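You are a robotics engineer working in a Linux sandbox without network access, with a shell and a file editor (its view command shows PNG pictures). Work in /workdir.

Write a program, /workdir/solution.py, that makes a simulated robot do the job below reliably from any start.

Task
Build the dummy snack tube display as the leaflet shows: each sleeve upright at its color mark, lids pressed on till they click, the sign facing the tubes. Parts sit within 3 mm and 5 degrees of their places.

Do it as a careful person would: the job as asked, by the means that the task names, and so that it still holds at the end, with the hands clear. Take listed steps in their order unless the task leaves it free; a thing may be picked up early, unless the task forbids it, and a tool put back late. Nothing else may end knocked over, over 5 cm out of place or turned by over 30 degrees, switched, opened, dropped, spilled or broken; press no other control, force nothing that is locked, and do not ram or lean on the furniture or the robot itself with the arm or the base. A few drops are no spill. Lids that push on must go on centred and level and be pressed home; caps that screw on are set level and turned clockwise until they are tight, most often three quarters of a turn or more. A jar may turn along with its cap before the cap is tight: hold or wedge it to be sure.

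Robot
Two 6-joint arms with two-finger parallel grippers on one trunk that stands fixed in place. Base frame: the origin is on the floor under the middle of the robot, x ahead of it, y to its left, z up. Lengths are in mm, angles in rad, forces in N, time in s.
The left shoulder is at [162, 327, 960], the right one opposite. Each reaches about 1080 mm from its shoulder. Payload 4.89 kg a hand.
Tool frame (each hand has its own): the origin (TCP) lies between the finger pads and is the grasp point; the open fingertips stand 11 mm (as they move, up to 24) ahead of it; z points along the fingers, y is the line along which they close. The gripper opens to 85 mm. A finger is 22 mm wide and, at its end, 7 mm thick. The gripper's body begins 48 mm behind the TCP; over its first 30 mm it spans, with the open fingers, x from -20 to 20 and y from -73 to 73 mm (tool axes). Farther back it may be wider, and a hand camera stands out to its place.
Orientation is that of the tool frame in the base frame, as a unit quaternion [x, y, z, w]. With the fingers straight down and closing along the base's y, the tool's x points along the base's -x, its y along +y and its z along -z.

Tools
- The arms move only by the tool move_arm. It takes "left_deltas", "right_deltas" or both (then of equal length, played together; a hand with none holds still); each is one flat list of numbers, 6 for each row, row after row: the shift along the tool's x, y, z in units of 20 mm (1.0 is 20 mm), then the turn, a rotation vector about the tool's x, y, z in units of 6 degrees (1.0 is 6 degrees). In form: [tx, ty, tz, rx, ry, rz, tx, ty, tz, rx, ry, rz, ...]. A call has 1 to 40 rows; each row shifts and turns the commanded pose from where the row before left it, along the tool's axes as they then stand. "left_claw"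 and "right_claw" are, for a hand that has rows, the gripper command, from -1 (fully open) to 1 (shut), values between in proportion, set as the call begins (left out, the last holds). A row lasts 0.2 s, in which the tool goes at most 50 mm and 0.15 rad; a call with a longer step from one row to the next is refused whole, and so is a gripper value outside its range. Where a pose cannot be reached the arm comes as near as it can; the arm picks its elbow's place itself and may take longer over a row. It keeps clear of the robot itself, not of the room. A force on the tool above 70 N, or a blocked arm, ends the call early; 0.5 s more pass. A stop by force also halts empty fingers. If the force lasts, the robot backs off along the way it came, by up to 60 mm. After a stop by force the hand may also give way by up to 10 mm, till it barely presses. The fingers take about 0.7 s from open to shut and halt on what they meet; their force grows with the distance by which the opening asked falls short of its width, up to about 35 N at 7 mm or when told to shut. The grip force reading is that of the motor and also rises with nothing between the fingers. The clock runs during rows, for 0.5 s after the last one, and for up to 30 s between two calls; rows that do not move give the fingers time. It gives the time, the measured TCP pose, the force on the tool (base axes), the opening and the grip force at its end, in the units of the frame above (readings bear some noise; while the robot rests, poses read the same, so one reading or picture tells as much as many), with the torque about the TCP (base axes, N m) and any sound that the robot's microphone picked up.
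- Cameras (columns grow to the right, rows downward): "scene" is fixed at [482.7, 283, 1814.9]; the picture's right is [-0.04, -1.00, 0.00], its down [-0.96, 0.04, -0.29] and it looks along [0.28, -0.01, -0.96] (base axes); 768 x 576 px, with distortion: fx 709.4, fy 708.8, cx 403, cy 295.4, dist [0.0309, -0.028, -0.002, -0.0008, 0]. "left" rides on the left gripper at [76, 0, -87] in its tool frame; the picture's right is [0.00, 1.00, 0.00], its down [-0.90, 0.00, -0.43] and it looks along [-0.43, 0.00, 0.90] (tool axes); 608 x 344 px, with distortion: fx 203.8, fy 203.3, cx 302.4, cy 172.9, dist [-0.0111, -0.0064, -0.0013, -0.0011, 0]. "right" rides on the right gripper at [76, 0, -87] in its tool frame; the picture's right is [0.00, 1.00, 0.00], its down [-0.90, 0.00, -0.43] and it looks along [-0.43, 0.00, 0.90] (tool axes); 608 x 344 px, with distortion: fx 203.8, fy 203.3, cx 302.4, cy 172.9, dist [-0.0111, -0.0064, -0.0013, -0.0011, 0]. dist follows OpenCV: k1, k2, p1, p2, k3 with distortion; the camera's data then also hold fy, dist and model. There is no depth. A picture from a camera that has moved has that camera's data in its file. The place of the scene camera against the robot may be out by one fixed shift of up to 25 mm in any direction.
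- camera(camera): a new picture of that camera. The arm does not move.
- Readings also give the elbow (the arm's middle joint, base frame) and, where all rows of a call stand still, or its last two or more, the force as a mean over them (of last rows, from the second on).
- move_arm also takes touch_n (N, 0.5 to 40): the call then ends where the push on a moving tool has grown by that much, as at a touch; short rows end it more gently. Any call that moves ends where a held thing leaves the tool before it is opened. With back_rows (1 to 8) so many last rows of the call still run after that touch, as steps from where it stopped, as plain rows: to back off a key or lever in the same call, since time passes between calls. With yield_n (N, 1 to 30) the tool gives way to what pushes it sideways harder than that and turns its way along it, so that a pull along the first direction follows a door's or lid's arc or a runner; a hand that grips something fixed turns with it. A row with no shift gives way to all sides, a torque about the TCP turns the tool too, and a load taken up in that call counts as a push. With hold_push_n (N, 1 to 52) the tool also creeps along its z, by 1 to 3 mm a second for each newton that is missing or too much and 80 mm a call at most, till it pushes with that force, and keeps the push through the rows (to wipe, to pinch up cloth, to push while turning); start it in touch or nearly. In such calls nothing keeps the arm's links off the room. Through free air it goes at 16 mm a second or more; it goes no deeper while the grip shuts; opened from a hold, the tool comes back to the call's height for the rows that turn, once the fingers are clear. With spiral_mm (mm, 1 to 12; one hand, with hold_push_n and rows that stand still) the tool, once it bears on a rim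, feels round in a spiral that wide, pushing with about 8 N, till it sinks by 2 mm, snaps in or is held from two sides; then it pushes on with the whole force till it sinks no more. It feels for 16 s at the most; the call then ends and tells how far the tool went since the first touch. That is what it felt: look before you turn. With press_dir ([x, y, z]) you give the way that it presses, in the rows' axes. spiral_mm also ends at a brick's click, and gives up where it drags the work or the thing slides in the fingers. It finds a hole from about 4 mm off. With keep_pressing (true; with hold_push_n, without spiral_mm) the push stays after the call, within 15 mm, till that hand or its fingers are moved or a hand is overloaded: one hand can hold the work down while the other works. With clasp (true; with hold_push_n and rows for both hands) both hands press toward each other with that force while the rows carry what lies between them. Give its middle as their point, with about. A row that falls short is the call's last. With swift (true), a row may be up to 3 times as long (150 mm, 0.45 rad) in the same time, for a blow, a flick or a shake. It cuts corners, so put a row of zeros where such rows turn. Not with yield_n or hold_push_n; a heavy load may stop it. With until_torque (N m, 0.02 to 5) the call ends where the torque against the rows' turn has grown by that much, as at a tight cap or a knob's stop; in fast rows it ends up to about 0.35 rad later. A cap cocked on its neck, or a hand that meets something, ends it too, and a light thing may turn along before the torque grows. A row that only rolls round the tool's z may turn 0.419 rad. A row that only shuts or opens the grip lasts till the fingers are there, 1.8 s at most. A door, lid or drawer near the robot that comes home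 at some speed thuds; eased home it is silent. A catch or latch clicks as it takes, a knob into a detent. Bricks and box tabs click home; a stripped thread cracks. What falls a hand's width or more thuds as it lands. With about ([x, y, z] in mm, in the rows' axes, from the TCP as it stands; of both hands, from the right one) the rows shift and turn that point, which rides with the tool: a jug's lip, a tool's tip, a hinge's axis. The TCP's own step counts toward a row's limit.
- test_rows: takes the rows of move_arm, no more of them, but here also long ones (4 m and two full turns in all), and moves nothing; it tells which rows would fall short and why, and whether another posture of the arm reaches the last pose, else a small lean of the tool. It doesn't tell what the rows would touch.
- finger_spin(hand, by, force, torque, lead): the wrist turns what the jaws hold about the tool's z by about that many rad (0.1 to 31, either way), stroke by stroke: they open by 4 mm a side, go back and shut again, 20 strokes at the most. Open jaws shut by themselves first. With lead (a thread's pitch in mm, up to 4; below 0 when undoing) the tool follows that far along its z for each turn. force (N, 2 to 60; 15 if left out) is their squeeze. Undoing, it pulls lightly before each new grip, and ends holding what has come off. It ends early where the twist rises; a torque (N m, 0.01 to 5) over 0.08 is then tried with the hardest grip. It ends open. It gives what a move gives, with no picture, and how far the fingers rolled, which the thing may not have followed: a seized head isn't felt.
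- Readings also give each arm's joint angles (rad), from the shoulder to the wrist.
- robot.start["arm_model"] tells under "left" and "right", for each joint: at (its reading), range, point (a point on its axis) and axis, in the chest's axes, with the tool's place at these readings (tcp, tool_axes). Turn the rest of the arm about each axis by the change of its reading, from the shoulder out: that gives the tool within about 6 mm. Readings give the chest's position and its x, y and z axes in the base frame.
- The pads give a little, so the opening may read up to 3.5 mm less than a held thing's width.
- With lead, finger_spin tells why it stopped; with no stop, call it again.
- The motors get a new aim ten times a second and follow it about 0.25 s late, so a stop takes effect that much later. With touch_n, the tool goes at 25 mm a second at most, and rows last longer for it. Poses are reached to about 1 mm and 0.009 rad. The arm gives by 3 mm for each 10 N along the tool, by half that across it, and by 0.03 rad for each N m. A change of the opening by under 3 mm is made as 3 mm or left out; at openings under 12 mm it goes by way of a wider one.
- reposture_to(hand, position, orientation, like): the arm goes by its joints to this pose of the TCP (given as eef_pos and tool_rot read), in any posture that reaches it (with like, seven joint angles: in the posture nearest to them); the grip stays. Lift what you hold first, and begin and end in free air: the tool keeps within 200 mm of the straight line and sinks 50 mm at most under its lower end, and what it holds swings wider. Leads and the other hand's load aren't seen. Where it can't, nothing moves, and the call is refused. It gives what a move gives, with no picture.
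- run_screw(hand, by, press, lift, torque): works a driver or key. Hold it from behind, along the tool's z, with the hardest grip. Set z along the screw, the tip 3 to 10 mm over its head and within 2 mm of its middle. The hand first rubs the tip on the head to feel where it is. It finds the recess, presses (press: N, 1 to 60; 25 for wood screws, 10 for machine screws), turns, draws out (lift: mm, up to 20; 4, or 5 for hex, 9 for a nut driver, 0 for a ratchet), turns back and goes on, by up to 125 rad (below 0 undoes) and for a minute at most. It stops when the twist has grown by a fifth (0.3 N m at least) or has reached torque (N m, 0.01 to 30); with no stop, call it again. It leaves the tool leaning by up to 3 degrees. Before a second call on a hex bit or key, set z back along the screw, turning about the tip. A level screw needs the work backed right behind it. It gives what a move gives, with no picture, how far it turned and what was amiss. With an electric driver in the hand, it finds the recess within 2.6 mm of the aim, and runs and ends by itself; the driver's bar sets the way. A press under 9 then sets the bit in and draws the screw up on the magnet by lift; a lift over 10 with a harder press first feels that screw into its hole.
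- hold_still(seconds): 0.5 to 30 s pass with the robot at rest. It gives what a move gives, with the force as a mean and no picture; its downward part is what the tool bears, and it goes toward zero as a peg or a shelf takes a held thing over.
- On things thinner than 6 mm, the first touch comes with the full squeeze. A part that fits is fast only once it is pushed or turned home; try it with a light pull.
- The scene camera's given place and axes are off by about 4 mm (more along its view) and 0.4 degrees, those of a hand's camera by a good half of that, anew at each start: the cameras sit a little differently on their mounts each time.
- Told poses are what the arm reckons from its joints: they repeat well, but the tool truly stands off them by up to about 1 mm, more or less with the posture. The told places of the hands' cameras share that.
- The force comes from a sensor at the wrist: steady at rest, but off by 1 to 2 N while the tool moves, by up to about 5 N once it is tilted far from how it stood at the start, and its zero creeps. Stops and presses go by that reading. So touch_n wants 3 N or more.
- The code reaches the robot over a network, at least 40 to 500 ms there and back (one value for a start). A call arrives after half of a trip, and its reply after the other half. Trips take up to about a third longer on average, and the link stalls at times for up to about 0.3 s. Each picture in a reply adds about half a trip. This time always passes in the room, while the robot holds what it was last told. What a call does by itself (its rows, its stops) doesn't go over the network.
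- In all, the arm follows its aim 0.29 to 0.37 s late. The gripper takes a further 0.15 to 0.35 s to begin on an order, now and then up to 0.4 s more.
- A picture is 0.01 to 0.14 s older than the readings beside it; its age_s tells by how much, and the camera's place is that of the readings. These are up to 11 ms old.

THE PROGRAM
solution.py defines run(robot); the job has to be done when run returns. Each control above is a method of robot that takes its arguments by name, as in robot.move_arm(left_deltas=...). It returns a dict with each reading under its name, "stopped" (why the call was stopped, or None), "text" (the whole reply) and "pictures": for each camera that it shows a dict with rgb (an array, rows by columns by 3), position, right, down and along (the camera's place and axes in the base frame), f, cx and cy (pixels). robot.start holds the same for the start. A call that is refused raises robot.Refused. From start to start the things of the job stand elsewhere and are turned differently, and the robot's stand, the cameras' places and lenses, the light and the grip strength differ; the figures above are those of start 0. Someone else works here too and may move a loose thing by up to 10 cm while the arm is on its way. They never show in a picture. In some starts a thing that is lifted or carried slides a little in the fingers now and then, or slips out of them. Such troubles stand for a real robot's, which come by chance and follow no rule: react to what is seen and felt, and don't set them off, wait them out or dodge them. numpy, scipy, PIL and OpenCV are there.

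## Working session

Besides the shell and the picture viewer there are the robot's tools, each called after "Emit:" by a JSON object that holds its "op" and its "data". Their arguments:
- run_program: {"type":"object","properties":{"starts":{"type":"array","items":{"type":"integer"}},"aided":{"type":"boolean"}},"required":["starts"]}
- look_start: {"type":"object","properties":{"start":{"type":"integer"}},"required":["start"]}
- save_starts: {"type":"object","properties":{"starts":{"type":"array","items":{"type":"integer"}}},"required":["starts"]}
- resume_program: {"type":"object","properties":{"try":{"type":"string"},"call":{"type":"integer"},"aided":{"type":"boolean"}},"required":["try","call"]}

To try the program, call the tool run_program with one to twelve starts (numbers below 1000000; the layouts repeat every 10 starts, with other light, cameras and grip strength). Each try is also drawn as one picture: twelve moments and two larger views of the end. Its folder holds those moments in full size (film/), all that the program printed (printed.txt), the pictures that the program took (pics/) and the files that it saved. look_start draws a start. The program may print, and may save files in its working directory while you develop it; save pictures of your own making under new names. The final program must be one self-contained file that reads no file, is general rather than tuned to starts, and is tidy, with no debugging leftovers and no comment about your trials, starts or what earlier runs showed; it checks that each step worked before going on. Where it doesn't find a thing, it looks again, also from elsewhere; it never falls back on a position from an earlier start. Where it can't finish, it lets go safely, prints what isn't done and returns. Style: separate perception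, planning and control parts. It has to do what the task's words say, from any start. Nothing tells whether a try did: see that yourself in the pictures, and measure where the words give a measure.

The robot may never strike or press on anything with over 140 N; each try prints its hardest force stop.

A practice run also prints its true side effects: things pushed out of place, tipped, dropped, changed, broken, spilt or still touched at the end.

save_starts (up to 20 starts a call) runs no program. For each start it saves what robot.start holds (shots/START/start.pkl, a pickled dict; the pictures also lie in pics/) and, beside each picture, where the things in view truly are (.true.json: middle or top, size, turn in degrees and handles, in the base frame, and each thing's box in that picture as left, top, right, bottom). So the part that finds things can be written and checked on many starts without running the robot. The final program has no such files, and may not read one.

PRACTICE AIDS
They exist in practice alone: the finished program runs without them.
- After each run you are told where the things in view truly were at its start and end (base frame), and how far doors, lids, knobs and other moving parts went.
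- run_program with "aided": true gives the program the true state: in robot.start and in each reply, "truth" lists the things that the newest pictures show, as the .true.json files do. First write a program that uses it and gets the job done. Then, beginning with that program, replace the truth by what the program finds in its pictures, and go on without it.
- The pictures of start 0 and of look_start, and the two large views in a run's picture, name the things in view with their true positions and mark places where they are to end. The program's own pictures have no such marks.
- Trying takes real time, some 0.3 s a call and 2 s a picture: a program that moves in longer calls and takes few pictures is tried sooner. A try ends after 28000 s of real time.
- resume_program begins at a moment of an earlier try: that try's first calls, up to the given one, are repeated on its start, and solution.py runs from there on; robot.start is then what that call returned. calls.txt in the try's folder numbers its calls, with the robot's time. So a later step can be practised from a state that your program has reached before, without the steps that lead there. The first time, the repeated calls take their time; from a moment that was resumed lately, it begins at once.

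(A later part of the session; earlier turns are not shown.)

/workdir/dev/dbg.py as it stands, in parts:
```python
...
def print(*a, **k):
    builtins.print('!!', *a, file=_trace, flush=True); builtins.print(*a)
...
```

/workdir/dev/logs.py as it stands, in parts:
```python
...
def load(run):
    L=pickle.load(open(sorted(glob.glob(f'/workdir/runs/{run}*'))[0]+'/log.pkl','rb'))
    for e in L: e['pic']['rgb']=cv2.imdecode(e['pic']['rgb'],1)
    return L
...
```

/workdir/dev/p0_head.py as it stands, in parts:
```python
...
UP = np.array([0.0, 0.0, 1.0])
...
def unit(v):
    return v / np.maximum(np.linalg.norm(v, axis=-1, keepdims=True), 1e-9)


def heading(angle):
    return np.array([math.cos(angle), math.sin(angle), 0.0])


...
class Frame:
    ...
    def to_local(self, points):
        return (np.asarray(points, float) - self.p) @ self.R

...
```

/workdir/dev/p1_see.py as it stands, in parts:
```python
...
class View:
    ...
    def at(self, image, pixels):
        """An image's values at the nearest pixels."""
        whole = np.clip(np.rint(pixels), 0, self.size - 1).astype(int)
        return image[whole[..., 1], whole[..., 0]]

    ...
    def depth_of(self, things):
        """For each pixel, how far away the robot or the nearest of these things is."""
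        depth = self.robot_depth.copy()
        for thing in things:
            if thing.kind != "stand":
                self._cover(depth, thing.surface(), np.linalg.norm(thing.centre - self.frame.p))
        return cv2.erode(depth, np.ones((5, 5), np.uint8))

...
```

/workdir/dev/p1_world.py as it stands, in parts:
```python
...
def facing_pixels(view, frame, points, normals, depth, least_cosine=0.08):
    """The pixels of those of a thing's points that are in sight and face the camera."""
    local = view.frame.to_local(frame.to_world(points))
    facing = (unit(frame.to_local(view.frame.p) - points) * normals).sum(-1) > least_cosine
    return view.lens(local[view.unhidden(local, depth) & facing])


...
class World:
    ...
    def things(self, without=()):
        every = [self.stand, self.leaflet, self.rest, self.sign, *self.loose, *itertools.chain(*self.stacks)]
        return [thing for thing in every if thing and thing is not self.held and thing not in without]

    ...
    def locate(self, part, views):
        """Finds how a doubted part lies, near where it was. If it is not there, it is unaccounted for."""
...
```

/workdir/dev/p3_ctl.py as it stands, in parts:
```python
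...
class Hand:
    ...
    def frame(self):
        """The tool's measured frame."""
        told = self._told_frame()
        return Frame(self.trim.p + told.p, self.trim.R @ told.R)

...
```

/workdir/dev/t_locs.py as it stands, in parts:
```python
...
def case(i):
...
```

```bash
cd /workdir/dev; cat lib.py mk_locs.py t_locs.py t_case.py logs.py x_fault.py; ls ../ | head -30; ls ../runs 2>/dev/null | tail -20
```

```text
import sys,pickle,json,glob
sys.path.insert(0,'/workdir/dev')
from logs import load
from mont import mont
for _f in ('p0_head','p1_see','p1_world','p2_plan'):
    exec(compile(open(f'/workdir/dev/{_f}.py').read(),_f,'exec'),globals())
np.set_printoptions(precision=2,suppress=True,linewidth=200)
def small(v): return Frame(np.array(v[:3],float),turn(v[3:6]))
def tcp(r,name): return Frame(np.array(r[name+'_eef_pos'],float),Rotation.from_quat(r[name+'_tool_rot']).as_matrix())
def mkview(e,corr=Frame(np.zeros(3))):
    v=View(e['pic'],corr if isinstance(corr,Calibration) else Calibration(0.,corr))
    if e['cam']!='scene':
        b=hand_balls(e['readings'][e['cam']+'_width']); b[:,:3]=tcp(e['readings'],e['cam']).to_world(b[:,:3]); v.mask_robot(b)
    return v
def truth_things(T):
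    out=[]
    for t in T:
        n=t['name']; c=t['centre']; y=math.radians(t['yaw']); z=t['foot_top_z'][0]
        if n=='display stand': out.append(Thing('stand',standing(c[0],c[1],740,y)))
        elif n=='display sign': out.append(Thing('sign',standing(c[0],c[1],z,y)))
        elif n=='sign rest': out.append(Thing('rest',standing(c[0],c[1],z,y-np.pi/2)))
        elif n in('tube lid','wooden core','ballast weight') or 'sleeve' in n:
            k=n.split()[-1]; th=Thing(k,standing(c[0],c[1],z),1.0,True,np.array([50.*(n.split()[0]==q) for q in COLORS])); th.tilt=t['tilt']; out.append(th)
    return out
def draw(s,pose,glow=0,k=3,im=None):
    if im is None: im=cv2.resize(np.clip(s.view.rgb[:,:,::-1],0,255).astype(np.uint8),None,fx=k,fy=k,interpolation=cv2.INTER_CUBIC)
    e=s.errors(pose,glow)
    for p,t,er in zip(s.view.lens(pose.to_world(s.points)),s.trust,e):
        c=(0,255,0) if abs(er)<.8 and t>.3 else (0,0,255)
        cv2.circle(im,tuple(np.rint((p+.5)*k-.5).astype(int)),1,c,-1)
    return im
MOUNT=Frame(np.array([75.68,0,-87.]),Rotation.from_euler('xyz',[-.4453,0,np.pi/2]).as_matrix())
def ktcp(e): return camera_frame(e['pic'])@MOUNT.inverse()
def restore(e):
    memo={}
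    def go(o):
        if isinstance(o,list): return [go(v) for v in o]
        if isinstance(o,dict) and '_type' in o:
            if o['_id'] in memo: return memo[o['_id']]
            c=globals()[o['_type']]; x=object.__new__(c); memo[o['_id']]=x
            for k,v in o.items():
                if k[0]!='_': object.__setattr__(x,k,go(v))
            return x
        if isinstance(o,dict): return {k:go(v) for k,v in o.items()}
        return o
    w=go(pickle.loads(e['world']))
    for k,v in vars(World()).items():
        if not hasattr(w,k): setattr(w,k,v)
    return w
_st=pickle.load(open('/workdir/shots/0/start.pkl','rb')); ARMS={n:Arm(n,_st) for n in('left','right')}
def wview(e,w=None):
    w=w or restore(e); v=View(e['pic'],w.cameras[e['cam']]); r=e['readings']
    v.mask_robot(np.vstack([ktcp(e).carry(hand_balls(r[n+'_width'])) if n==e['cam'] else ARMS[n].body(tcp(r,n),r[n+'_width']) for n in ARMS]))
    return w,v
def tsign(e):
    t=[t for t in e['truth'] if t['name']=='display sign']
    return t and t[0]
def base(v,k=2,mask=True):
    im=np.clip(v.rgb[:,:,::-1],0,255).astype(np.uint8).copy()
    if mask: im[np.isfinite(v.robot_depth),0]=200
    return cv2.resize(im,None,fx=k,fy=k,interpolation=cv2.INTER_CUBIC)
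def show(v,thing,depth=None,k=2,im=None,reach=1.5):
    s=Sighting(v,thing.kind,v.robot_depth if depth is None else depth); pose=v.frame.inverse()@thing.frame; s.search(pose,reach)
    return draw(s,pose,0,k,base(v,k) if im is None else im)
def step_state(run,k):
    S=pickle.load(open(sorted(glob.glob(f'/workdir/runs/{run}*'))[0]+'/steps.pkl','rb')); memo={}
    def go(o):
        if isinstance(o,list): return [go(v) for v in o]
        if isinstance(o,dict) and '_type' in o:
            if o['_id'] in memo: return memo[o['_id']]
            x=memo[o['_id']]=object.__new__(globals()[o['_type']])
            for k,v in o.items():
                if k[0]!='_': object.__setattr__(x,k,go(v))
            return x
        return {k:go(v) for k,v in o.items()} if isinstance(o,dict) else o
    return go(pickle.loads(S[k][2]))
def step_planner(s,name,attempt=0):
    w=s['world']; o=[n for n in ARMS if n!=name][0]; r=s['readings']
    return Planner(ARMS[name],w,w.things()+[Body(ARMS[o].body(tcp(r,o),r[o+'_width']))]+[w.held]*(w.holder==o),attempt)
import pickle,glob,cv2
cases=[]
for d in sorted(glob.glob('/workdir/runs/0*')):
    try: tr=open(d+'/trace.txt').read()
    except: continue
    if '   locate ' not in tr or int(d.split('/')[-1][:3])<18: continue
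    try: L=pickle.load(open(d+'/log.pkl','rb'))
    except: continue
    idx=[]
    for l in tr.splitlines():
        if l.startswith('--- step'): idx=[]
        if l.startswith(' # ') and 'examine/look_at' in l: idx.append(int(l.split()[1]))
        if l.startswith('   locate '):
            n=int(l.split()[2][1:]); cases.append(dict(run=d.split('/')[-1],idx=idx[-n:],E=[L[i] for i in idx[-n:]],line=l))
pickle.dump(cases,open('/workdir/tmp/locs.pkl','wb')); print(len(cases))
exec(open('/workdir/dev/lib.py').read())
import time, multiprocessing
C=pickle.load(open('/workdir/tmp/locs.pkl','rb'))
def case(i):
    c=C[i]; E=[dict(e,pic=dict(e['pic'],rgb=cv2.imdecode(e['pic']['rgb'],1))) for e in c['E']]
    w=restore(E[-1]); views=[wview(e,w)[1] for e in E]; part=[p for p in w.loose if not p.sure][0]
    T={}
    for e in E:
        for t in e['truth']:
            if t['name'].endswith(part.kind): T[tuple(np.round(np.array(t['centre'])/8))]=t
    others=[o for o in w.things([part]) if o.kind==part.kind and o.sure]
    T=[t for t in T.values() if all(np.linalg.norm(o.centre-t['centre'])>15 for o in others)]
    return w,views,part,T
def one(i):
    w,views,part,T=case(i); was=part.centre; G=[]
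    def cr(s,g,v,d):
        o=c0(s,g,v,d); G.append((o,g.centre,[rate(a,g.kind,g.frame,b) for a,b in zip(v,d)])); return o
    World._credit=cr; t=time.process_time(); ok=w.locate(part,views); t=time.process_time()-t
    b=max(G,key=lambda g:g[0]); tr=min(T,key=lambda t:np.linalg.norm(part.centre-t['centre'])) if T else None
    err=part.centre-tr['centre'] if tr else np.full(3,999.); tilt=np.degrees(part.frame.tilt)
    if ok: verdict='ok' if np.linalg.norm(err)<3.5 and abs(tilt-tr['tilt'])<6 else 'NEAR' if np.linalg.norm(err)<8 else 'FALSE'
    else: verdict='MISS' if tr and np.linalg.norm((was-tr['centre'])[:2])<130 else 'gone'
    return f"{i} {C[i]['run'][:12]} {part.kind} {verdict} {b[0]:.2f} {' '.join('%.2f/%.1f'%r for r in b[2])} err{np.round(err,1)} t{tilt:.0f}/{tr and tr['tilt']} {'stacked' if ok and part not in w.loose else ''} {t:.0f}s"
c0=World._credit
if __name__=='__main__':
    ids=[int(a) for a in sys.argv[1:]] or range(len(C))
    with multiprocessing.Pool(2) as p:
        for l in p.imap(one,ids): print(l,flush=True)
exec(open('/workdir/dev/t_locs.py').read().split("if __name__")[0])
rows=[]
for i in map(int,sys.argv[1:]):
    w,views,part,T=case(i); G=[]
    def cr(s,g,v,d):
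        o=c0(s,g,v,d); G.append((o,g)); print(f"{o:.2f}", g.centre, g.frame.R[:, 2], np.round([rate(a, g.kind, g.frame, b)[0] for a, b in zip(v, d)], 2)); return o
    World._credit=cr; print(i,[(t['centre'],t['tilt']) for t in T]); w.locate(part,views)
    g=min(G,key=lambda g:min(np.linalg.norm(g[1].centre-t['centre']) for t in T))[1]
    ims=[]
    for v in views:
        im=show(v,g,k=4); c=np.clip((v.pixels(g.centre)*4).astype(int),180,np.array(im.shape[1::-1])-180); ims.append(im[c[1]-180:c[1]+180,c[0]-180:c[0]+180])
    rows.append(np.hstack(ims))
cv2.imwrite('/workdir/tmp/m.png',np.vstack(rows))
import pickle,cv2,numpy as np,sys,glob
sys.path.insert(0,'/workdir/dev')
from mont import mont
def load(run):
    L=pickle.load(open(sorted(glob.glob(f'/workdir/runs/{run}*'))[0]+'/log.pkl','rb'))
    for e in L: e['pic']['rgb']=cv2.imdecode(e['pic']['rgb'],1)
    return L
if __name__=='__main__':
    L=load(sys.argv[1]); ims=[]
    for t in sys.argv[4:]:
        for i,e in enumerate(L):
            if e['tag']==t or str(i)==t:
                im=e['pic']['rgb'][:,:,::-1].copy()
                if im.shape[0]>400: im=cv2.resize(im,(459,344),interpolation=cv2.INTER_AREA)
                cv2.putText(im,f"{i} {e['tag']}",(4,14),0,.5,(0,255,255),1); ims.append(im)
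    mont(ims,int(sys.argv[2]),'/workdir/tmp/m.png',float(sys.argv[3]))

FAULT = dict(weight=0.25, core=0.35, sleeve=0.35, lid=0.3, sign=0.0); FSEED = 1
_carry0 = Job.carry
def _carry(job, hand, hover):
    if not hasattr(D, 'rng'):
        D.rng = np.random.default_rng(FSEED + int(job.rig.robot.start['pictures']['scene']['f'] * 1000)); D.faults = 0
    kind = job.world.held.kind
    if D.rng.random() > FAULT[kind] * (1 if job.attempt == 0 else 0.3) or D.faults >= 5:
        return _carry0(job, hand, hover)
    D.faults += 1
    world, planner, (lift, grasp) = job.world, job.planner(hand), job.lift(hand)
    way = carrying_way(planner, world.held, grasp, lift, hover)
    if way is None: raise Trouble("there is no way")
    hand.line(lift, step=7.0)
    frames = planner.frames_along(way, 22.0); k = int(D.rng.random() * len(frames))
    if k: hand.follow(frames[:k])
    hand.follow(frames[k:k + 3], opening=grasp.width + 5)
    hand.grip(grasp.width - grasp.squeeze)
    raise Lost(f"FAULT {kind} at {k}/{len(frames)} z {(hand.frame @ world.grip).p[2] - 740:.0f}")
Job.carry = _carry
dev
pics
runs
shots
solution.py
start0
tmp
034_start48
035_start28
035_start36
035_start43
035_start46
035_start48
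036_start50
036_start51
036_start52
036_start53
036_start55
036_start56
037_start46
037_start50
037_start54
037_start57
037_start58
037_start59
038_start46
039_start50
```

```bash
cd /workdir/dev; python3 mk_locs.py; python3 - <<'E'
import pickle
C=pickle.load(open('/workdir/tmp/locs.pkl','rb'))
for i,c in enumerate(C):
    if i>=118: print(i,c['run'],c['idx'],c['line'][:150])
print([ (t) for t in C[-1]['E'][0]['truth'] if 'core' in t['name']])
E
cat dbg.py | head -130
```

```text
181
118 036_start56 [49, 50, 51]    locate True n3 core  [807.9 403.3 808.6] tilt 0 err[ 1.9 -0.7  0.6] tilt 0 (7s)
119 036_start56 [62, 63, 64]    locate True n3 sleeve pink [947.4 481.4 782.7] tilt 0 err[ 1.4  0.4 -0.3] tilt 0 (7s)
120 036_start56 [85, 86, 87]    locate True n3 sleeve green [866.9 497.1 782.7] tilt 0 err[ 0.9  0.1 -0.3] tilt 0 (7s)
121 037_start46 [13, 14, 15]    locate True n3 weight  [798.2 316.1 771.9] tilt 0 err[ 0.2 -0.9 -0.1] tilt 0 (17s)
122 037_start46 [31, 32, 33]    locate True n3 core  [768.9 355.8 786.4] tilt 90 err[-0.1 -1.2  0.4] tilt 90 (7s)
123 037_start46 [37, 38, 39]    locate True n3 core  [717.7 408.2 763.4] tilt 90 err[ 0.7 -0.8 -0.6] tilt 90 (8s)
124 037_start46 [44, 45, 46]    locate True n3 core  [687.2 414.2 780.7] tilt 0 err[ 0.2 -0.8 -0.3] tilt 0 (8s)
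125 037_start46 [78, 79, 80]    locate True n3 sleeve blue [698.6 484.8 782.4] tilt 0 err[ 0.6 -0.2 -0.6] tilt 0 (9s)
126 037_start46 [113, 114, 115]    locate True n3 lid  [730.5 349.1 760.1] tilt 26 err[ 0.5 -0.9  0.1] tilt 154 (3s)
127 037_start46 [120, 121, 122]    locate True n3 lid  [712.  564.3 746.7] tilt 0 err[ 1.  -0.7 -0.3] tilt 180 (4s)
128 037_start46 [124, 125, 126]    locate True n3 lid  [711.6 564.6 746.7] tilt 0 err[ 0.6 -0.4 -0.3] tilt 180 (4s)
129 037_start46 [128, 129, 130]    locate True n3 lid  [712.1 564.4 746.7] tilt 0 err[ 1.1 -0.6 -0.3] tilt 180 (4s)
130 037_start46 [132, 133, 134]    locate True n3 lid  [711.7 564.8 746.7] tilt 0 err[ 0.7 -0.2 -0.3] tilt 180 (4s)
131 037_start46 [136, 137, 138]    locate True n3 lid  [712.2 564.2 746.7] tilt 0 err[ 1.2 -0.8 -0.3] tilt 180 (4s)
132 037_start46 [140, 141, 142]    locate True n3 lid  [712.  564.4 746.7] tilt 0 err[ 1.  -0.6 -0.3] tilt 180 (4s)
133 037_start46 [144, 145, 146]    locate True n3 lid  [711.8 564.7 746.7] tilt 0 err[ 0.8 -0.3 -0.3] tilt 180 (4s)
134 037_start50 [19, 20, 21]    locate True n3 weight  [884.3 371.2 766.5] tilt 37 err[ 0.3 -0.8 -0.5] tilt 37 (13s)
135 037_start50 [26, 27, 28]    locate True n3 weight  [683.2 292.1 754.3] tilt 0 err[-0.8  0.1  0.3] tilt 0 (12s)
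136 037_start50 [32, 33, 34]    locate True n3 weight  [785.3 366.4 777.3] tilt 0 err[-0.7 -0.6  0.3] tilt 0 (11s)
137 037_start50 [39, 40, 41]    locate True n3 weight  [683.  290.3 754.3] tilt 0 err[ 0.  -0.7  0.3] tilt 0 (12s)
138 037_start50 [66, 67, 68]    locate True n3 core  [799.8 507.4 763.8] tilt 90 err[-1.2 -2.6 -0.2] tilt 90 (7s)
139 037_start50 [69, 70, 71]    locate True n3 core  [799.9 507.5 763.8] tilt 90 err[-1.1 -2.5 -0.2] tilt 90 (8s)
140 037_start50 [72, 73, 74]    locate True n3 core  [800.2 509.5 763.8] tilt 90 err[-0.8 -0.5 -0.2] tilt 90 (10s)
141 037_start50 [75, 76, 77]    locate True n3 core  [800.  509.4 763.8] tilt 90 err[-1.  -0.6 -0.2] tilt 90 (8s)
142 037_start50 [78, 79, 80]    locate True n3 core  [800.  509.4 763.8] tilt 90 err[-1.  -0.6 -0.2] tilt 90 (11s)
143 037_start50 [81, 82, 83]    locate True n3 core  [800.2 509.6 763.8] tilt 90 err[-0.8 -0.4 -0.2] tilt 90 (8s)
144 037_start50 [84, 85, 86]    locate True n3 core  [800.  509.3 763.8] tilt 90 err[-1.  -0.7 -0.2] tilt 90 (8s)
145 037_start50 [87, 88, 89]    locate True n3 core  [799.9 507.6 763.8] tilt 90 err[-1.1 -2.4 -0.2] tilt 90 (9s)
146 037_start54 [12, 13, 14]    locate True n3 weight  [675.5 349.7 754.2] tilt 0 err[-0.5 -0.3  0.2] tilt 0 (14s)
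147 037_start54 [18, 19, 20]    locate True n3 weight  [797.5 292.8 777.2] tilt 0 err[-0.5 -0.2  0.2] tilt 0 (16s)
148 037_start54 [24, 25, 26]    locate True n3 weight  [798.  293.  777.2] tilt 0 err[-0.  -1.   0.2] tilt 0 (15s)
149 037_start54 [31, 32, 33]    locate True n3 weight  [671.9 255.2 754.2] tilt 0 err[-1.1 -0.8  0.2] tilt 0 (12s)
150 037_start54 [76, 77, 78]    locate True n3 sleeve pink [957.1 527.5 782.7] tilt 0 err[ 0.1 -0.5 -0.3] tilt 0 (9s)
151 037_start54 [103, 104, 105]    locate True n3 lid  [775.4 150.9 746.9] tilt 0 err[-0.6 -1.1 -0.1] tilt 0 (4s)
152 037_start57 [12, 13, 14]    locate True n3 weight  [ 474.5 -781.8  755.3] tilt 0 err[-0.5 -0.8  1.3] tilt 0 (8s)
153 037_start57 [46, 47, 48]    locate True n3 core  [ 675.5 -462.6  782.1] tilt 0 err[-0.5 -0.6  1.1] tilt 0 (9s)
154 037_start57 [88, 89, 90]    locate True n3 lid  [ 641.4 -593.9  748.1] tilt 0 err[-0.6 -0.9  1.1] tilt 0 (3s)
155 037_start57 [102, 103, 104]    locate True n3 lid  [ 696.1 -538.   748.1] tilt 0 err[ 0.1 -1.   1.1] tilt 0 (4s)
156 037_start58 [38, 39, 40]    locate True n3 core  [ 925.  -351.3  765. ] tilt 90 err[ 2.  -0.3  1. ] tilt 90 (8s)
157 037_start58 [45, 46, 47]    locate True n3 core  [ 702.7 -244.   782.3] tilt 180 err[0.7 1.  1.3] tilt 180 (9s)
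158 037_start58 [52, 53, 54]    locate True n3 core  [ 700.9 -249.9  765. ] tilt 90 err[0.9 1.1 1. ] tilt 90 (7s)
159 037_start58 [59, 60, 61]    locate True n3 core  [ 702.6 -241.9  782.3] tilt 0 err[0.6 1.1 1.3] tilt 0 (9s)
160 037_start58 [72, 73, 74]    locate True n3 core  [ 658.6 -348.4  782.3] tilt 0 err[0.6 0.6 1.3] tilt 0 (10s)
161 037_start58 [82, 83, 84]    locate True n3 sleeve pink [ 908.5 -270.6  784. ] tilt 0 err[0.5 0.4 1. ] tilt 0 (8s)
162 037_start58 [109, 110, 111]    locate True n3 lid  [ 626.1 -405.3  748.3] tilt 0 err[1.1 1.7 1.3] tilt 0 (4s)
163 037_start58 [116, 117, 118]    locate True n3 lid  [ 743.5 -407.6  850.1] tilt 0 err[0.5 1.4 1.1] tilt 0 (5s)
164 037_start58 [123, 124, 125]    locate True n3 lid  [ 636.8 -507.7  764.9] tilt 38 err[0.8 1.3 0.9] tilt 38 (4s)
165 037_start58 [130, 131, 132]    locate True n3 lid  [ 503.9 -516.8  748.3] tilt 0 err[0.9 1.2 1.3] tilt 0 (4s)
166 037_start59 [19, 20, 21]    locate True n3 weight  [929.7 202.1 754.3] tilt 0 err[-0.3  1.1  0.3] tilt 0 (14s)
167 037_start59 [44, 45, 46]    locate True n3 core  [754.6 277.3 819.2] tilt 18 err[-0.4  0.3  0.2] tilt 19 (10s)
168 037_start59 [51, 52, 53]    locate True n3 core  [719.1 123.7 781.1] tilt 0 err[0.1 0.7 0.1] tilt 0 (8s)
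169 037_start59 [63, 64, 65]    locate True n3 core  [851.1 613.2 781.1] tilt 0 err[0.1 1.2 0.1] tilt 0 (8s)
170 037_start59 [90, 91, 92]    locate True n3 sleeve blue [705.2 521.6 782.8] tilt 0 err[-0.8  0.6 -0.2] tilt 0 (8s)
171 037_start59 [118, 119, 120]    locate True n3 lid  [823.4 116.9 747.1] tilt 0 err[-0.6  0.9  0.1] tilt 0 (4s)
172 038_start46 [4, 5, 6]    locate True n3 lid  [708.6 601.9 746.7] tilt 0 err[ 0.6 -1.1 -0.3] tilt 0 (3s)
173 039_start50 [1, 2, 3]    locate True n3 core  [749.9 492.2 781.1] tilt 0 err[-0.1 -0.8  0.1] tilt 0 (9s)
174 039_start50 [8, 9, 10]    locate True n3 core  [683.4 491.9 781.1] tilt 0 err[-0.6 -0.1  0.1] tilt 0 (9s)
175 039_start50 [15, 16, 17]    locate True n3 core  [810.2 492.8 781.1] tilt 180 err[-0.8 -0.2  0.1] tilt 180 (8s)
176 039_start50 [22, 23, 24]    locate True n3 core  [684.6 392.4 763.8] tilt 90 err[ 0.6 -0.6 -0.2] tilt 90 (8s)
177 039_start50 [29, 30, 31]    locate True n3 core  [684.  392.  781.1] tilt 180 err[ 0.  -0.   0.1] tilt 180 (8s)
178 039_start50 [36, 37, 38]    locate True n3 core  [786.1 491.1 763.8] tilt 90 err[ 1.1 -0.9 -0.2] tilt 90 (6s)
179 039_start50 [43, 44, 45]    locate True n3 core  [783.4 493.6 781.1] tilt 0 err[-0.6  0.6  0.1] tilt 180 (8s)
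180 039_start50 [85, 86, 87]    locate True n3 core  [807.6 494.1 781.1] tilt 0 err[-0.4  0.1  0.1] tilt 180 (12s)
[{'name': 'wooden core', 'centre': [684.0, 492.0, 781.0], 'size': [48.0, 48.0, 83.0], 'yaw': -53.0, 'tilt': 0, 'foot_top_z': [740.0, 823.0]}, {'name': 'wooden core', 'centre': [808.0, 494.0, 781.0], 'size': [48.0, 48.0, 83.0], 'yaw': 72.0, 'tilt': 180, 'foot_top_z': [740.0, 823.0]}, {'name': 'wooden core', 'centre': [795.0, 293.0, 808.0], 'size': [48.0, 48.0, 83.0], 'yaw': 95.0, 'tilt': 0, 'foot_top_z': [767.0, 850.0]}]


# ---------------------------------------------------------------- dev only
import pickle, time, builtins, sys, traceback
np.set_printoptions(precision=1, suppress=True, linewidth=220)
_trace = open('trace.txt', 'w')
def print(*a, **k):
    builtins.print('!!', *a, file=_trace, flush=True); builtins.print(*a)
def dbg(*a):
    builtins.print(*a, file=_trace, flush=True)
class D:
    log = []; job = None; truth = []; t0 = time.process_time()
def _caller():
    names = [f.name for f in traceback.extract_stack()[:-2] if hasattr(Job, f.name) and f.name not in ('run', 'look', 'look_from_above', 'go', 'travel')]
    return '/'.join(names[-2:])
_call0 = Hand._call
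def _call(h, rows, **options):
    out = _call0(h, rows, **options); r = h.rig.readings
    o = ' '.join(f"{k.split('_')[0] if 'claw' not in k else 'open'}={round((1 - v) * 42.5) if 'claw' in k else v}" for k, v in options.items() if k != 'press_dir')
    extra = [l for l in r['text'].split('\n') if not l.startswith(('left_', 'right_', 'chest', 'time_s', 'left joints', 'right joints', 'stopped'))]
    e = Rotation.from_matrix(h.frame.R @ h.aim.R.T).as_rotvec() * 1000
    dbg(f" . {r['time_s']} {_caller()} {h.name[0]} n{len(rows)} {o} p{h.frame.p} e{h.frame.p - h.aim.p} r{e.round(0).astype(int)} F{np.array(h._reading('contact_force'))} {('T%s' % (np.array(h._reading('torque'))*100).astype(int)) if 'sign' in _caller() else ''} w{h.opening}/{h.grip_force}", 'TOUCH' if 'as much as' in (out or '') else (out or '')[:150], extra or '')
    return out
Hand._call = _call
def _picture(rig, camera):
    reply = rig.robot.camera(camera=camera); p = dict(reply['pictures'][camera]); D.truth = reply.get('truth') or []
    p['rgb'] = cv2.imencode('.jpg' if D.jpg else '.png', np.asarray(p['rgb']), [cv2.IMWRITE_JPEG_QUALITY, 97] if D.jpg else [cv2.IMWRITE_PNG_COMPRESSION, 1])[1]
    D.log.append(dict(tag=_caller(), cam=camera, pic=p, truth=D.truth, world=pickle.dumps(_plain(D.job.world)), readings={k: v for k, v in rig.readings.items() if k not in ('pictures', 'text', 'truth', 'arm_model')}))
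    dbg(f" # {len(D.log) - 1} {camera} {_caller()} cpu {time.process_time() - D.t0:.0f}")
    for t in D.truth:
        key = t['name']; c = np.array(t['centre'], float)
        if key == 'display sign' and 'sign' in _caller() and (st := [s for s in D.truth if s['name'] == 'display stand']):
            q = standing(*st[0]['centre'], np.radians(st[0]['yaw'])).to_local(c) - [0, SLOT_Y, 85]
            if np.abs(q).max() < 50: dbg('   true sign in slot', q, 'tilt', t['tilt'])
        if t.get('tilt', 0) > 8 and key != 'leaflet': dbg('   TILTED', key, c, t['tilt'])
    return reply['pictures'][camera]
D.jpg = False
Rig.picture = _picture
def _plain(o):
    if isinstance(o, (list, tuple)): return [_plain(v) for v in o]
    if isinstance(o, dict): return {k: _plain(v) for k, v in o.items()}
    if isinstance(o, (World, Thing, Frame, Calibration, Arm, Grasp)): return dict({k: _plain(v) for k, v in vars(o).items()}, _type=type(o).__name__, _id=id(o))
    return o
NAMES = {'weight': 'weight', 'core': 'core', 'sleeve': 'sleeve', 'lid': 'lid', 'sign': 'display sign', 'stand': 'stand', 'rest': 'rest'}
def terr(kind, centre):
    c = [t for t in D.truth if t['name'].endswith(NAMES.get(kind, '?'))]
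    if not c: return ''
    t = min(c, key=lambda t: np.linalg.norm(np.array(t['centre']) - centre))
    return f"err{centre - np.array(t['centre'])} tilt {t.get('tilt')}"
def _wrap(cls, name, show):
    f = getattr(cls, name)
    def g(*a, **k):
        t = time.process_time(); out = f(*a, **k); s = show(out, *a, **k)
        if s: dbg(f"   {name} {s}" + (f" ({time.process_time() - t:.0f}s)" if time.process_time() - t > 2 else ''))
        return out
    setattr(cls, name, g)
def _things(w): return ' '.join(f"{t.kind[:2]}{(t.color or '')[:1]}({t.centre[0]:.0f},{t.centre[1]:.0f}{'' if t.upright else ',t%.0f' % np.degrees(t.frame.tilt)})" for t in w.things())
_wrap(World, 'survey', lambda o, w, *a, **k: ('' if w.is_complete() else 'LACKING ') + (_things(w) if D.__dict__.get('last') != (n := len(w.things())) else '') + (setattr(D, 'last', len(w.things())) or ''))
_wrap(World, 'measure', lambda o, w, v, p, **k: (f"{p.kind} {p.centre} {o} e{p.error:.1f} {terr(p.kind, p.centre)}" if o is False or sys._getframe(2).f_code.co_name == 'take' else ''))
_wrap(World, 'measure_stand', lambda o, w, *a: f"{o} {w.stand.frame.p} {np.degrees(w.stand.frame.yaw):.2f} {terr('stand', w.stand.centre)}")
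_wrap(World, 'calibrate_hand', lambda o, w, n, v: f"{o} n{len(v)} z{w.table_z:.1f} {w.cameras[n].correction.p}")
_wrap(World, 'read_marks', lambda o, *a: str(o))
_held0 = World.measure_held
def _held(w, v, tool):
    g = w.grip; o = _held0(w, v, tool)
    dbg(f"   measure_held {o} " + ('same' if w.grip is g else f"SLID {w.grip.p - g.p} {np.degrees(angle_between(w.grip, g)):.1f}") + ' ' + terr(w.held.kind, w.held.centre))
    return o
World.measure_held = _held
_wrap(World, 'measure_placed', lambda o, w, v, p, i: f"{o} {w.stand.frame.to_local(p.frame.p)} {terr(p.kind, p.centre)}")
_wrap(World, 'locate', lambda o, w, p, v: f"{o} n{len(v)} {p.kind} {p.color or ''} {p.centre} tilt {np.degrees(p.frame.tilt):.0f} {terr(p.kind, p.centre)}")
_wrap(World, 'register', lambda o, w, v, s: f"{o} {v.frame.p - v.told.p}")
_wrap(World, 'sign_lean', lambda o, w: f"{o:.1f} foot {w.slot().to_local(w.sign.frame.p)}")
_wrap(World, 'measure_sign', lambda o, w, v: f"{o} {w.sign.centre} yaw {np.degrees(w.sign.frame.yaw):.1f} tilt {np.degrees(w.sign.frame.tilt):.1f} {terr('sign', w.sign.centre)}")
_take0 = Job.take
def _take(job, hand, move):
    dbg(f"== {hand.name} {move.thing.kind} {move.thing.color or ''} {move.thing.centre} yaw/lean {np.degrees(tool_pose(move.pick)[3:5])} to {move.hover.p} {np.degrees(tool_pose(move.hover)[3:5])} cost {move.cost:.0f}")
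    return _take0(job, hand, move)
Job.take = _take
def _restore(o, memo):
    if isinstance(o, list): return [_restore(v, memo) for v in o]
    if isinstance(o, dict) and '_type' in o:
        if o['_id'] in memo: return memo[o['_id']]
        x = memo[o['_id']] = object.__new__(globals()[o['_type']])
        for k, v in o.items():
            if k[0] != '_': object.__setattr__(x, k, _restore(v, memo))
        return x
    if isinstance(o, dict): return {k: _restore(v, memo) for k, v in o.items()}
    return o
D.calls = 0; D.steps = []
class Counting:
    def __init__(s, robot): s._r = robot; s.start = robot.start; s.Refused = robot.Refused
    def __getattr__(s, n):
        f = getattr(s._r, n)
        def g(**k):
            D.calls += 1
            return f(**k)
        return g
_next0 = Job.next_step
def _next(job):
    out = _next0(job)
    state = dict(world=job.world, job={k: v for k, v in vars(job).items() if k not in ('rig', 'world', 'hand', 'helper')}, main=job.hand.name, snaps=job.rig.snaps,
                 hands=[{k: v for k, v in vars(h).items() if k != 'rig'} for h in job.rig.hands], readings={k: v for k, v in job.rig.readings.items() if k not in ('pictures', 'truth')})
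    D.steps.append((D.calls, out and out[0], pickle.dumps(_plain(state)))); dbg(f"--- step {len(D.steps) - 1} call {D.calls}: {out and out[0]}")
    return out
Job.next_step = _next
RESUME = None
def _job(robot):
    if not RESUME: return Job(robot)
    D.calls = RESUME[0]; s = _restore(pickle.loads(RESUME[2]), {})
    job, rig = object.__new__(Job), object.__new__(Rig); rig.robot, rig.readings, rig.hands, rig.snaps = robot, s['readings'], [], s.get('snaps', s['job']['snaps_before'])
    for v in s['hands']:
        h = object.__new__(Hand); vars(h).update(v, rig=rig); rig.hands.append(h)
    _R = Rig; globals()['Rig'] = lambda r: rig; Job.__init__(job, robot); globals()['Rig'] = _R
    for k, v in vars(World()).items(): vars(s['world']).setdefault(k, v)
    vars(job).update(s['job'], world=s['world']); job.hand, job.helper = sorted(rig.hands, key=lambda h: h.name != s['main'])
    return job
def run(robot):
    D.job = _job(Counting(robot))
    try:
        D.job.run()
    except Exception:
        print(traceback.format_exc())
    finally:
        pickle.dump(D.log, open('log.pkl', 'wb')); pickle.dump(D.steps, open('steps.pkl', 'wb'))
        builtins.print(f"t={D.job.rig.readings['time_s']:.0f} cpu={time.process_time() - D.t0:.0f} pics={len(D.log)}")
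```

```bash
cd /workdir/dev; python3 t_case.py 176 178 179 180 2>&1 | tail -60
```

```text
176 [([684.0, 393.0, 764.0], 90)]
0.00 [683.08 491.66 781.75] [ 0. -0.  1.] [0.72 0.61 0.72]
0.00 [684.46 492.53 779.06] [ 0.04  0.02 -1.  ] [0.45 0.28 0.46]
0.66 [684.59 392.44 764.01] [0.97 0.25 0.02] [0.67 0.72 0.51]
0.64 [683.5  392.03 763.72] [-0.97 -0.25 -0.  ] [0.63 0.65 0.64]
0.20 [779.21 335.31 828.35] [ 0.25 -0.65  0.72] [0.09 0.08 0.37]
0.15 [781.35 335.85 827.9 ] [-0.17  0.66 -0.73] [0.01 0.06 0.32]
0.66 [684.6  392.43 763.99] [0.97 0.25 0.02] [0.67 0.72 0.51]
0.65 [683.5  392.04 763.72] [-0.97 -0.25 -0.  ] [0.63 0.65 0.64]
0.66 [684.58 392.45 764.  ] [0.97 0.25 0.02] [0.67 0.72 0.51]
0.64 [683.52 392.04 763.7 ] [-0.97 -0.25 -0.  ] [0.64 0.65 0.64]
0.00 [684.59 392.44 764.01] [0.97 0.25 0.02] [0.67 0.72 0.51]
0.00 [684.58 392.37 763.8 ] [0.97 0.25 0.  ] [0.67 0.69 0.55]
178 [([785.0, 492.0, 764.0], 90)]
0.00 [682.98 492.46 781.51] [ 0.01 -0.01  1.  ] [0.74 0.53 0.75]
0.00 [681.64 492.66 779.29] [-0.04  0.02 -1.  ] [0.52 0.16 0.3 ]
0.66 [786.05 491.19 764.05] [ 0.87 -0.49  0.04] [0.74 0.52 0.65]
0.66 [784.62 492.09 763.56] [-0.88  0.48 -0.01] [0.62 0.72 0.6 ]
0.22 [800.49 348.97 827.19] [-0.05 -0.7   0.71] [0.07 0.   0.52]
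0.12 [800.61 347.62 825.66] [ 0.02  0.69 -0.73] [0.02 0.   0.29]
0.22 [775.39 470.07 768.43] [-0.01  0.97 -0.22] [0.47 0.14 0.07]
0.18 [773.76 469.58 767.55] [ 0.02 -0.98  0.21] [0.42 0.03 0.12]
0.66 [784.61 492.1  763.55] [-0.88  0.48 -0.01] [0.62 0.72 0.59]
0.67 [786.04 491.2  764.05] [ 0.87 -0.49  0.04] [0.76 0.52 0.65]
0.00 [786.04 491.2  764.05] [ 0.87 -0.49  0.04] [0.76 0.52 0.65]
0.00 [786.05 491.14 763.8 ] [ 0.87 -0.49  0.  ] [0.77 0.57 0.62]
179 [([784.0, 493.0, 781.0], 180)]
0.67 [783.82 493.04 783.68] [0. 0. 1.] [0.76 0.64 0.54]
0.65 [783.71 493.06 781.32] [ 0.01  0.   -1.  ] [0.87 0.74 0.5 ]
0.15 [782.66 510.34 770.38] [ 0.06 -1.    0.  ] [ 0.52 -0.    0.11]
0.11 [785.67 510.33 772.97] [-0.06  1.    0.  ] [0.24 0.02 0.01]
0.21 [812.16 375.65 830.59] [-0.02 -0.2   0.98] [-0.02  0.05  0.5 ]
0.06 [812.38 376.37 830.82] [ 0.01  0.21 -0.98] [-0.05  0.01  0.17]
0.66 [783.82 493.04 783.67] [0. 0. 1.] [0.74 0.64 0.54]
0.65 [783.66 493.05 781.39] [ 0.01  0.   -1.  ] [0.87 0.74 0.5 ]
0.67 [783.81 493.05 783.65] [0. 0. 1.] [0.76 0.64 0.53]
0.62 [783.69 493.06 781.34] [ 0.01  0.   -1.  ] [0.87 0.74 0.47]
0.00 [783.82 493.04 783.68] [0. 0. 1.] [0.76 0.64 0.54]
0.00 [783.4  493.56 781.05] [0. 0. 1.] [0.73 0.68 0.54]
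180 [([808.0, 494.0, 781.0], 180)]
0.66 [807.31 493.34 783.68] [0. 0. 1.] [0.75 0.66 0.49]
0.58 [807.39 493.52 781.09] [ 0.01  0.   -1.  ] [0.84 0.76 0.43]
0.29 [824.81 497.12 780.12] [-0.99 -0.12 -0.02] [0.3  0.34 0.18]
0.20 [824.6  495.91 782.22] [0.99 0.14 0.  ] [0.3  0.24 0.05]
0.10 [795.71 379.4  815.95] [0.1  0.24 0.96] [0.12 0.09 0.06]
0.02 [795.48 381.87 815.86] [-0.16 -0.19 -0.97] [0.02 0.   0.04]
0.66 [807.31 493.31 783.68] [0. 0. 1.] [0.75 0.65 0.49]
0.59 [807.39 493.48 781.11] [ 0.01  0.   -1.  ] [0.85 0.76 0.44]
0.66 [807.33 493.36 783.67] [ 0. -0.  1.] [0.75 0.66 0.48]
0.58 [807.4  493.51 781.08] [ 0.01  0.   -1.  ] [0.85 0.75 0.43]
0.00 [807.31 493.34 783.68] [0. 0. 1.] [0.75 0.66 0.49]
0.00 [807.56 494.13 781.05] [0. 0. 1.] [0.72 0.66 0.46]
```

View /workdir/tmp/m.png

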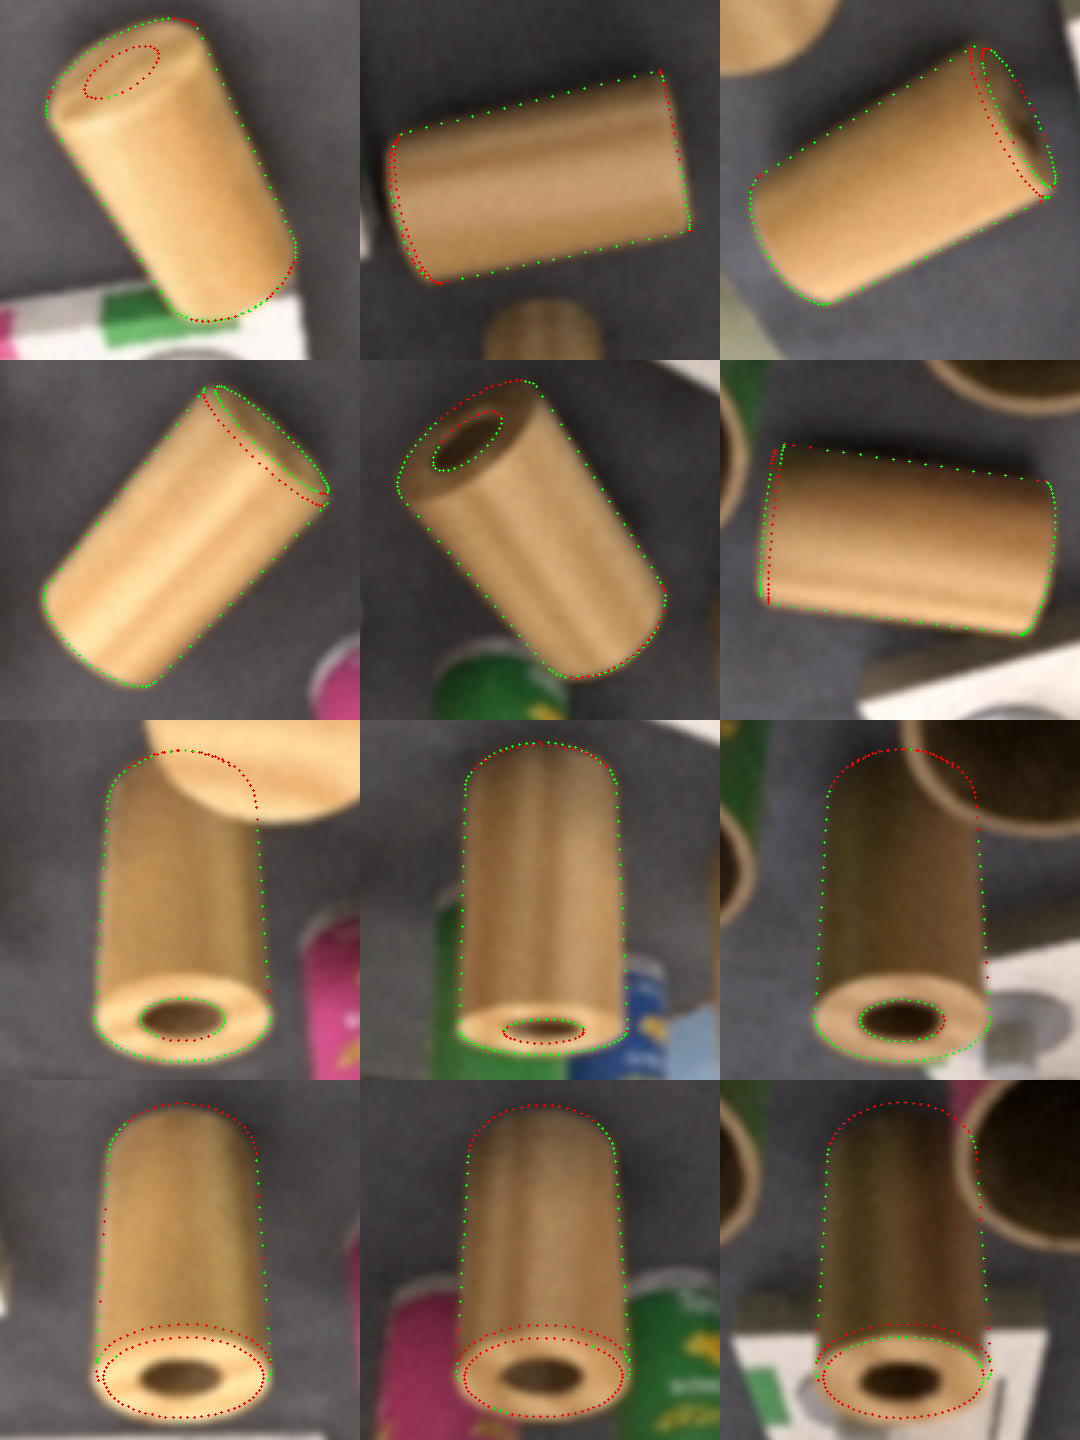

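```bash
cd /workdir/dev; python3 - <<'E'
from sub import *
import inspect; print(inspect.getsource(sub)); print(inspect.getsource(between))
E
cat > t_bore.py <<'E'
exec(open('/workdir/dev/t_locs.py').read().split("if __name__")[0])
def dark(view,core,depth):
    out=[]
    ring=np.array([heading(a) for a in np.arange(12)*np.pi/6])
    for z,side in ((0.,-1),(82.5,1)):
        mid,rim=(facing_pixels(view,core.frame,r*ring+z*UP,side*UP,depth,0.2) for r in (5.5,17.5))
        cos=unit(core.frame.to_local(view.frame.p)-z*UP)[2]*side
        out.append(f"{'FT'[side>0]}{1-view.at(view.rgb,mid).mean()/view.at(view.rgb,rim).mean():.2f}@{cos:.1f}" if len(mid)>8 and len(rim)>8 else '')
    return ''.join(out) or '-'
def go(i):
    if ' core ' not in C[i]['line']: return None
    w,views,part,T=case(i)
    stacked=[o for o in itertools.chain(*w.stacks) if o.kind!='core']
    depths=[v.depth_of(w.things([part,*stacked])) for v in views]
    ok=w.locate(part,views)
    tr=min(T,key=lambda t:np.linalg.norm(part.centre-t['centre'])) if T else None
    return f"{i} {C[i]['run'][:12]} {ok} t{np.degrees(part.frame.tilt):.0f}/{tr and tr['tilt']} "+' '.join(dark(v,part,d) for v,d in zip(views,depths))
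with multiprocessing.Pool(2) as p:
    for l in p.imap(go,range(len(C))):
        if l: print(l,flush=True)
E
timeout 570 python3 t_bore.py
```

```text
def sub(f,a,b,n=1):
    f='/workdir/dev/'+f; s=open(f).read(); assert s.count(a)>=1,(f,a); open(f,'w').write(s.replace(a,b) if n==0 else s.replace(a,b,n))

def between(f,a,b,new):
    f='/workdir/dev/'+f; s=open(f).read(); i=s.index(a); j=s.index(b,i) if b else len(s); open(f,'w').write(s[:i]+new+s[j:])

0 018_start24 True t0/0 T-0.02@0.6 T0.01@0.4 T0.00@0.5
4 021_start30 True t0/0 T0.01@0.7 T0.02@0.5 T0.00@0.5
5 021_start30 True t0/0 T0.02@0.5 T0.02@0.5 T0.02@0.5
42 026_start44 True t0/0 T0.01@0.5 T0.09@0.6 T-0.00@0.4
85 036_start51 False t0/90 T-0.10@0.5 T0.01@0.5 T0.16@0.5
86 036_start51 True t90/90 - - -
87 036_start51 True t90/90 - - -
88 036_start51 True t90/90 - - -
89 036_start51 True t90/90 - - F-0.01@0.6
90 036_start51 True t90/90 T0.31@0.4 - F0.14@0.3
91 036_start51 True t0/0 T0.01@0.5 T0.01@0.5 T0.01@0.5
99 036_start52 True t90/90 - F0.40@0.5 -
100 036_start52 True t0/0 T-0.00@0.5 T-0.01@0.5 T-0.01@0.5
101 036_start52 True t0/0 T0.01@0.5 T0.02@0.5 T0.01@0.5
105 036_start53 True t0/0 T0.02@0.5 T-0.02@0.5 T0.01@0.5
106 036_start53 True t0/0 T0.02@0.5 T0.01@0.5 T0.01@0.5
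111 036_start55 True t0/0 T-0.01@0.5 T0.00@0.5 T-0.02@0.5
118 036_start56 True t0/0 T-0.00@0.7 T-0.00@0.7 T-0.00@0.7
122 037_start46 True t90/90 F0.52@0.6 - -
123 037_start46 True t90/90 - T-0.00@0.3 F0.66@0.4
124 037_start46 True t0/0 T-0.00@0.5 T0.00@0.5 T0.00@0.5
138 037_start50 True t90/90 T0.21@0.4 T0.55@0.8 -
139 037_start50 True t90/90 - T0.35@0.4 -
140 037_start50 True t90/90 - F0.53@0.5 -
141 037_start50 True t90/90 - F0.46@0.3 -
142 037_start50 True t90/90 - F0.47@0.4 -
143 037_start50 True t90/90 - F0.56@0.4 -
144 037_start50 True t90/90 - F0.45@0.4 -
145 037_start50 True t90/90 - T0.38@0.4 -
153 037_start57 True t0/0 T0.01@0.5 T0.02@0.5 T0.01@0.5
156 037_start58 True t90/90 F0.05@0.3 T0.46@0.3 F0.04@0.6
157 037_start58 True t180/180 F0.80@0.5 F0.72@0.5 F0.80@0.5
158 037_start58 True t90/90 T-0.01@0.4 F0.27@0.2 -
159 037_start58 True t0/0 T-0.01@0.5 T0.00@0.5 T-0.01@0.5
160 037_start58 True t0/0 T0.00@0.5 T0.01@0.5 T0.00@0.6
167 037_start59 True t18/19 T-0.01@0.6 T-0.01@0.5 -
168 037_start59 True t0/0 T0.00@0.5 T-0.01@0.5 T-0.02@0.5
169 037_start59 True t0/0 T0.02@0.5 T0.00@0.5 T0.01@0.5
173 039_start50 True t0/0 T0.01@0.5 T-0.00@0.5 T0.00@0.5
174 039_start50 True t0/0 T0.01@0.5 T0.01@0.5 T0.01@0.5
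175 039_start50 True t0/180 T0.68@0.5 T0.67@0.5 T0.85@0.5
176 039_start50 True t90/90 F0.02@0.4 - -
177 039_start50 True t180/180 F0.67@0.5 F0.66@0.5 F0.81@0.5
178 039_start50 True t90/90 - T0.27@0.4 -
179 039_start50 True t0/180 T0.63@0.5 T0.51@0.3 T0.86@0.5
180 039_start50 True t0/180 T0.62@0.5 T0.65@0.5 T0.84@0.5
```

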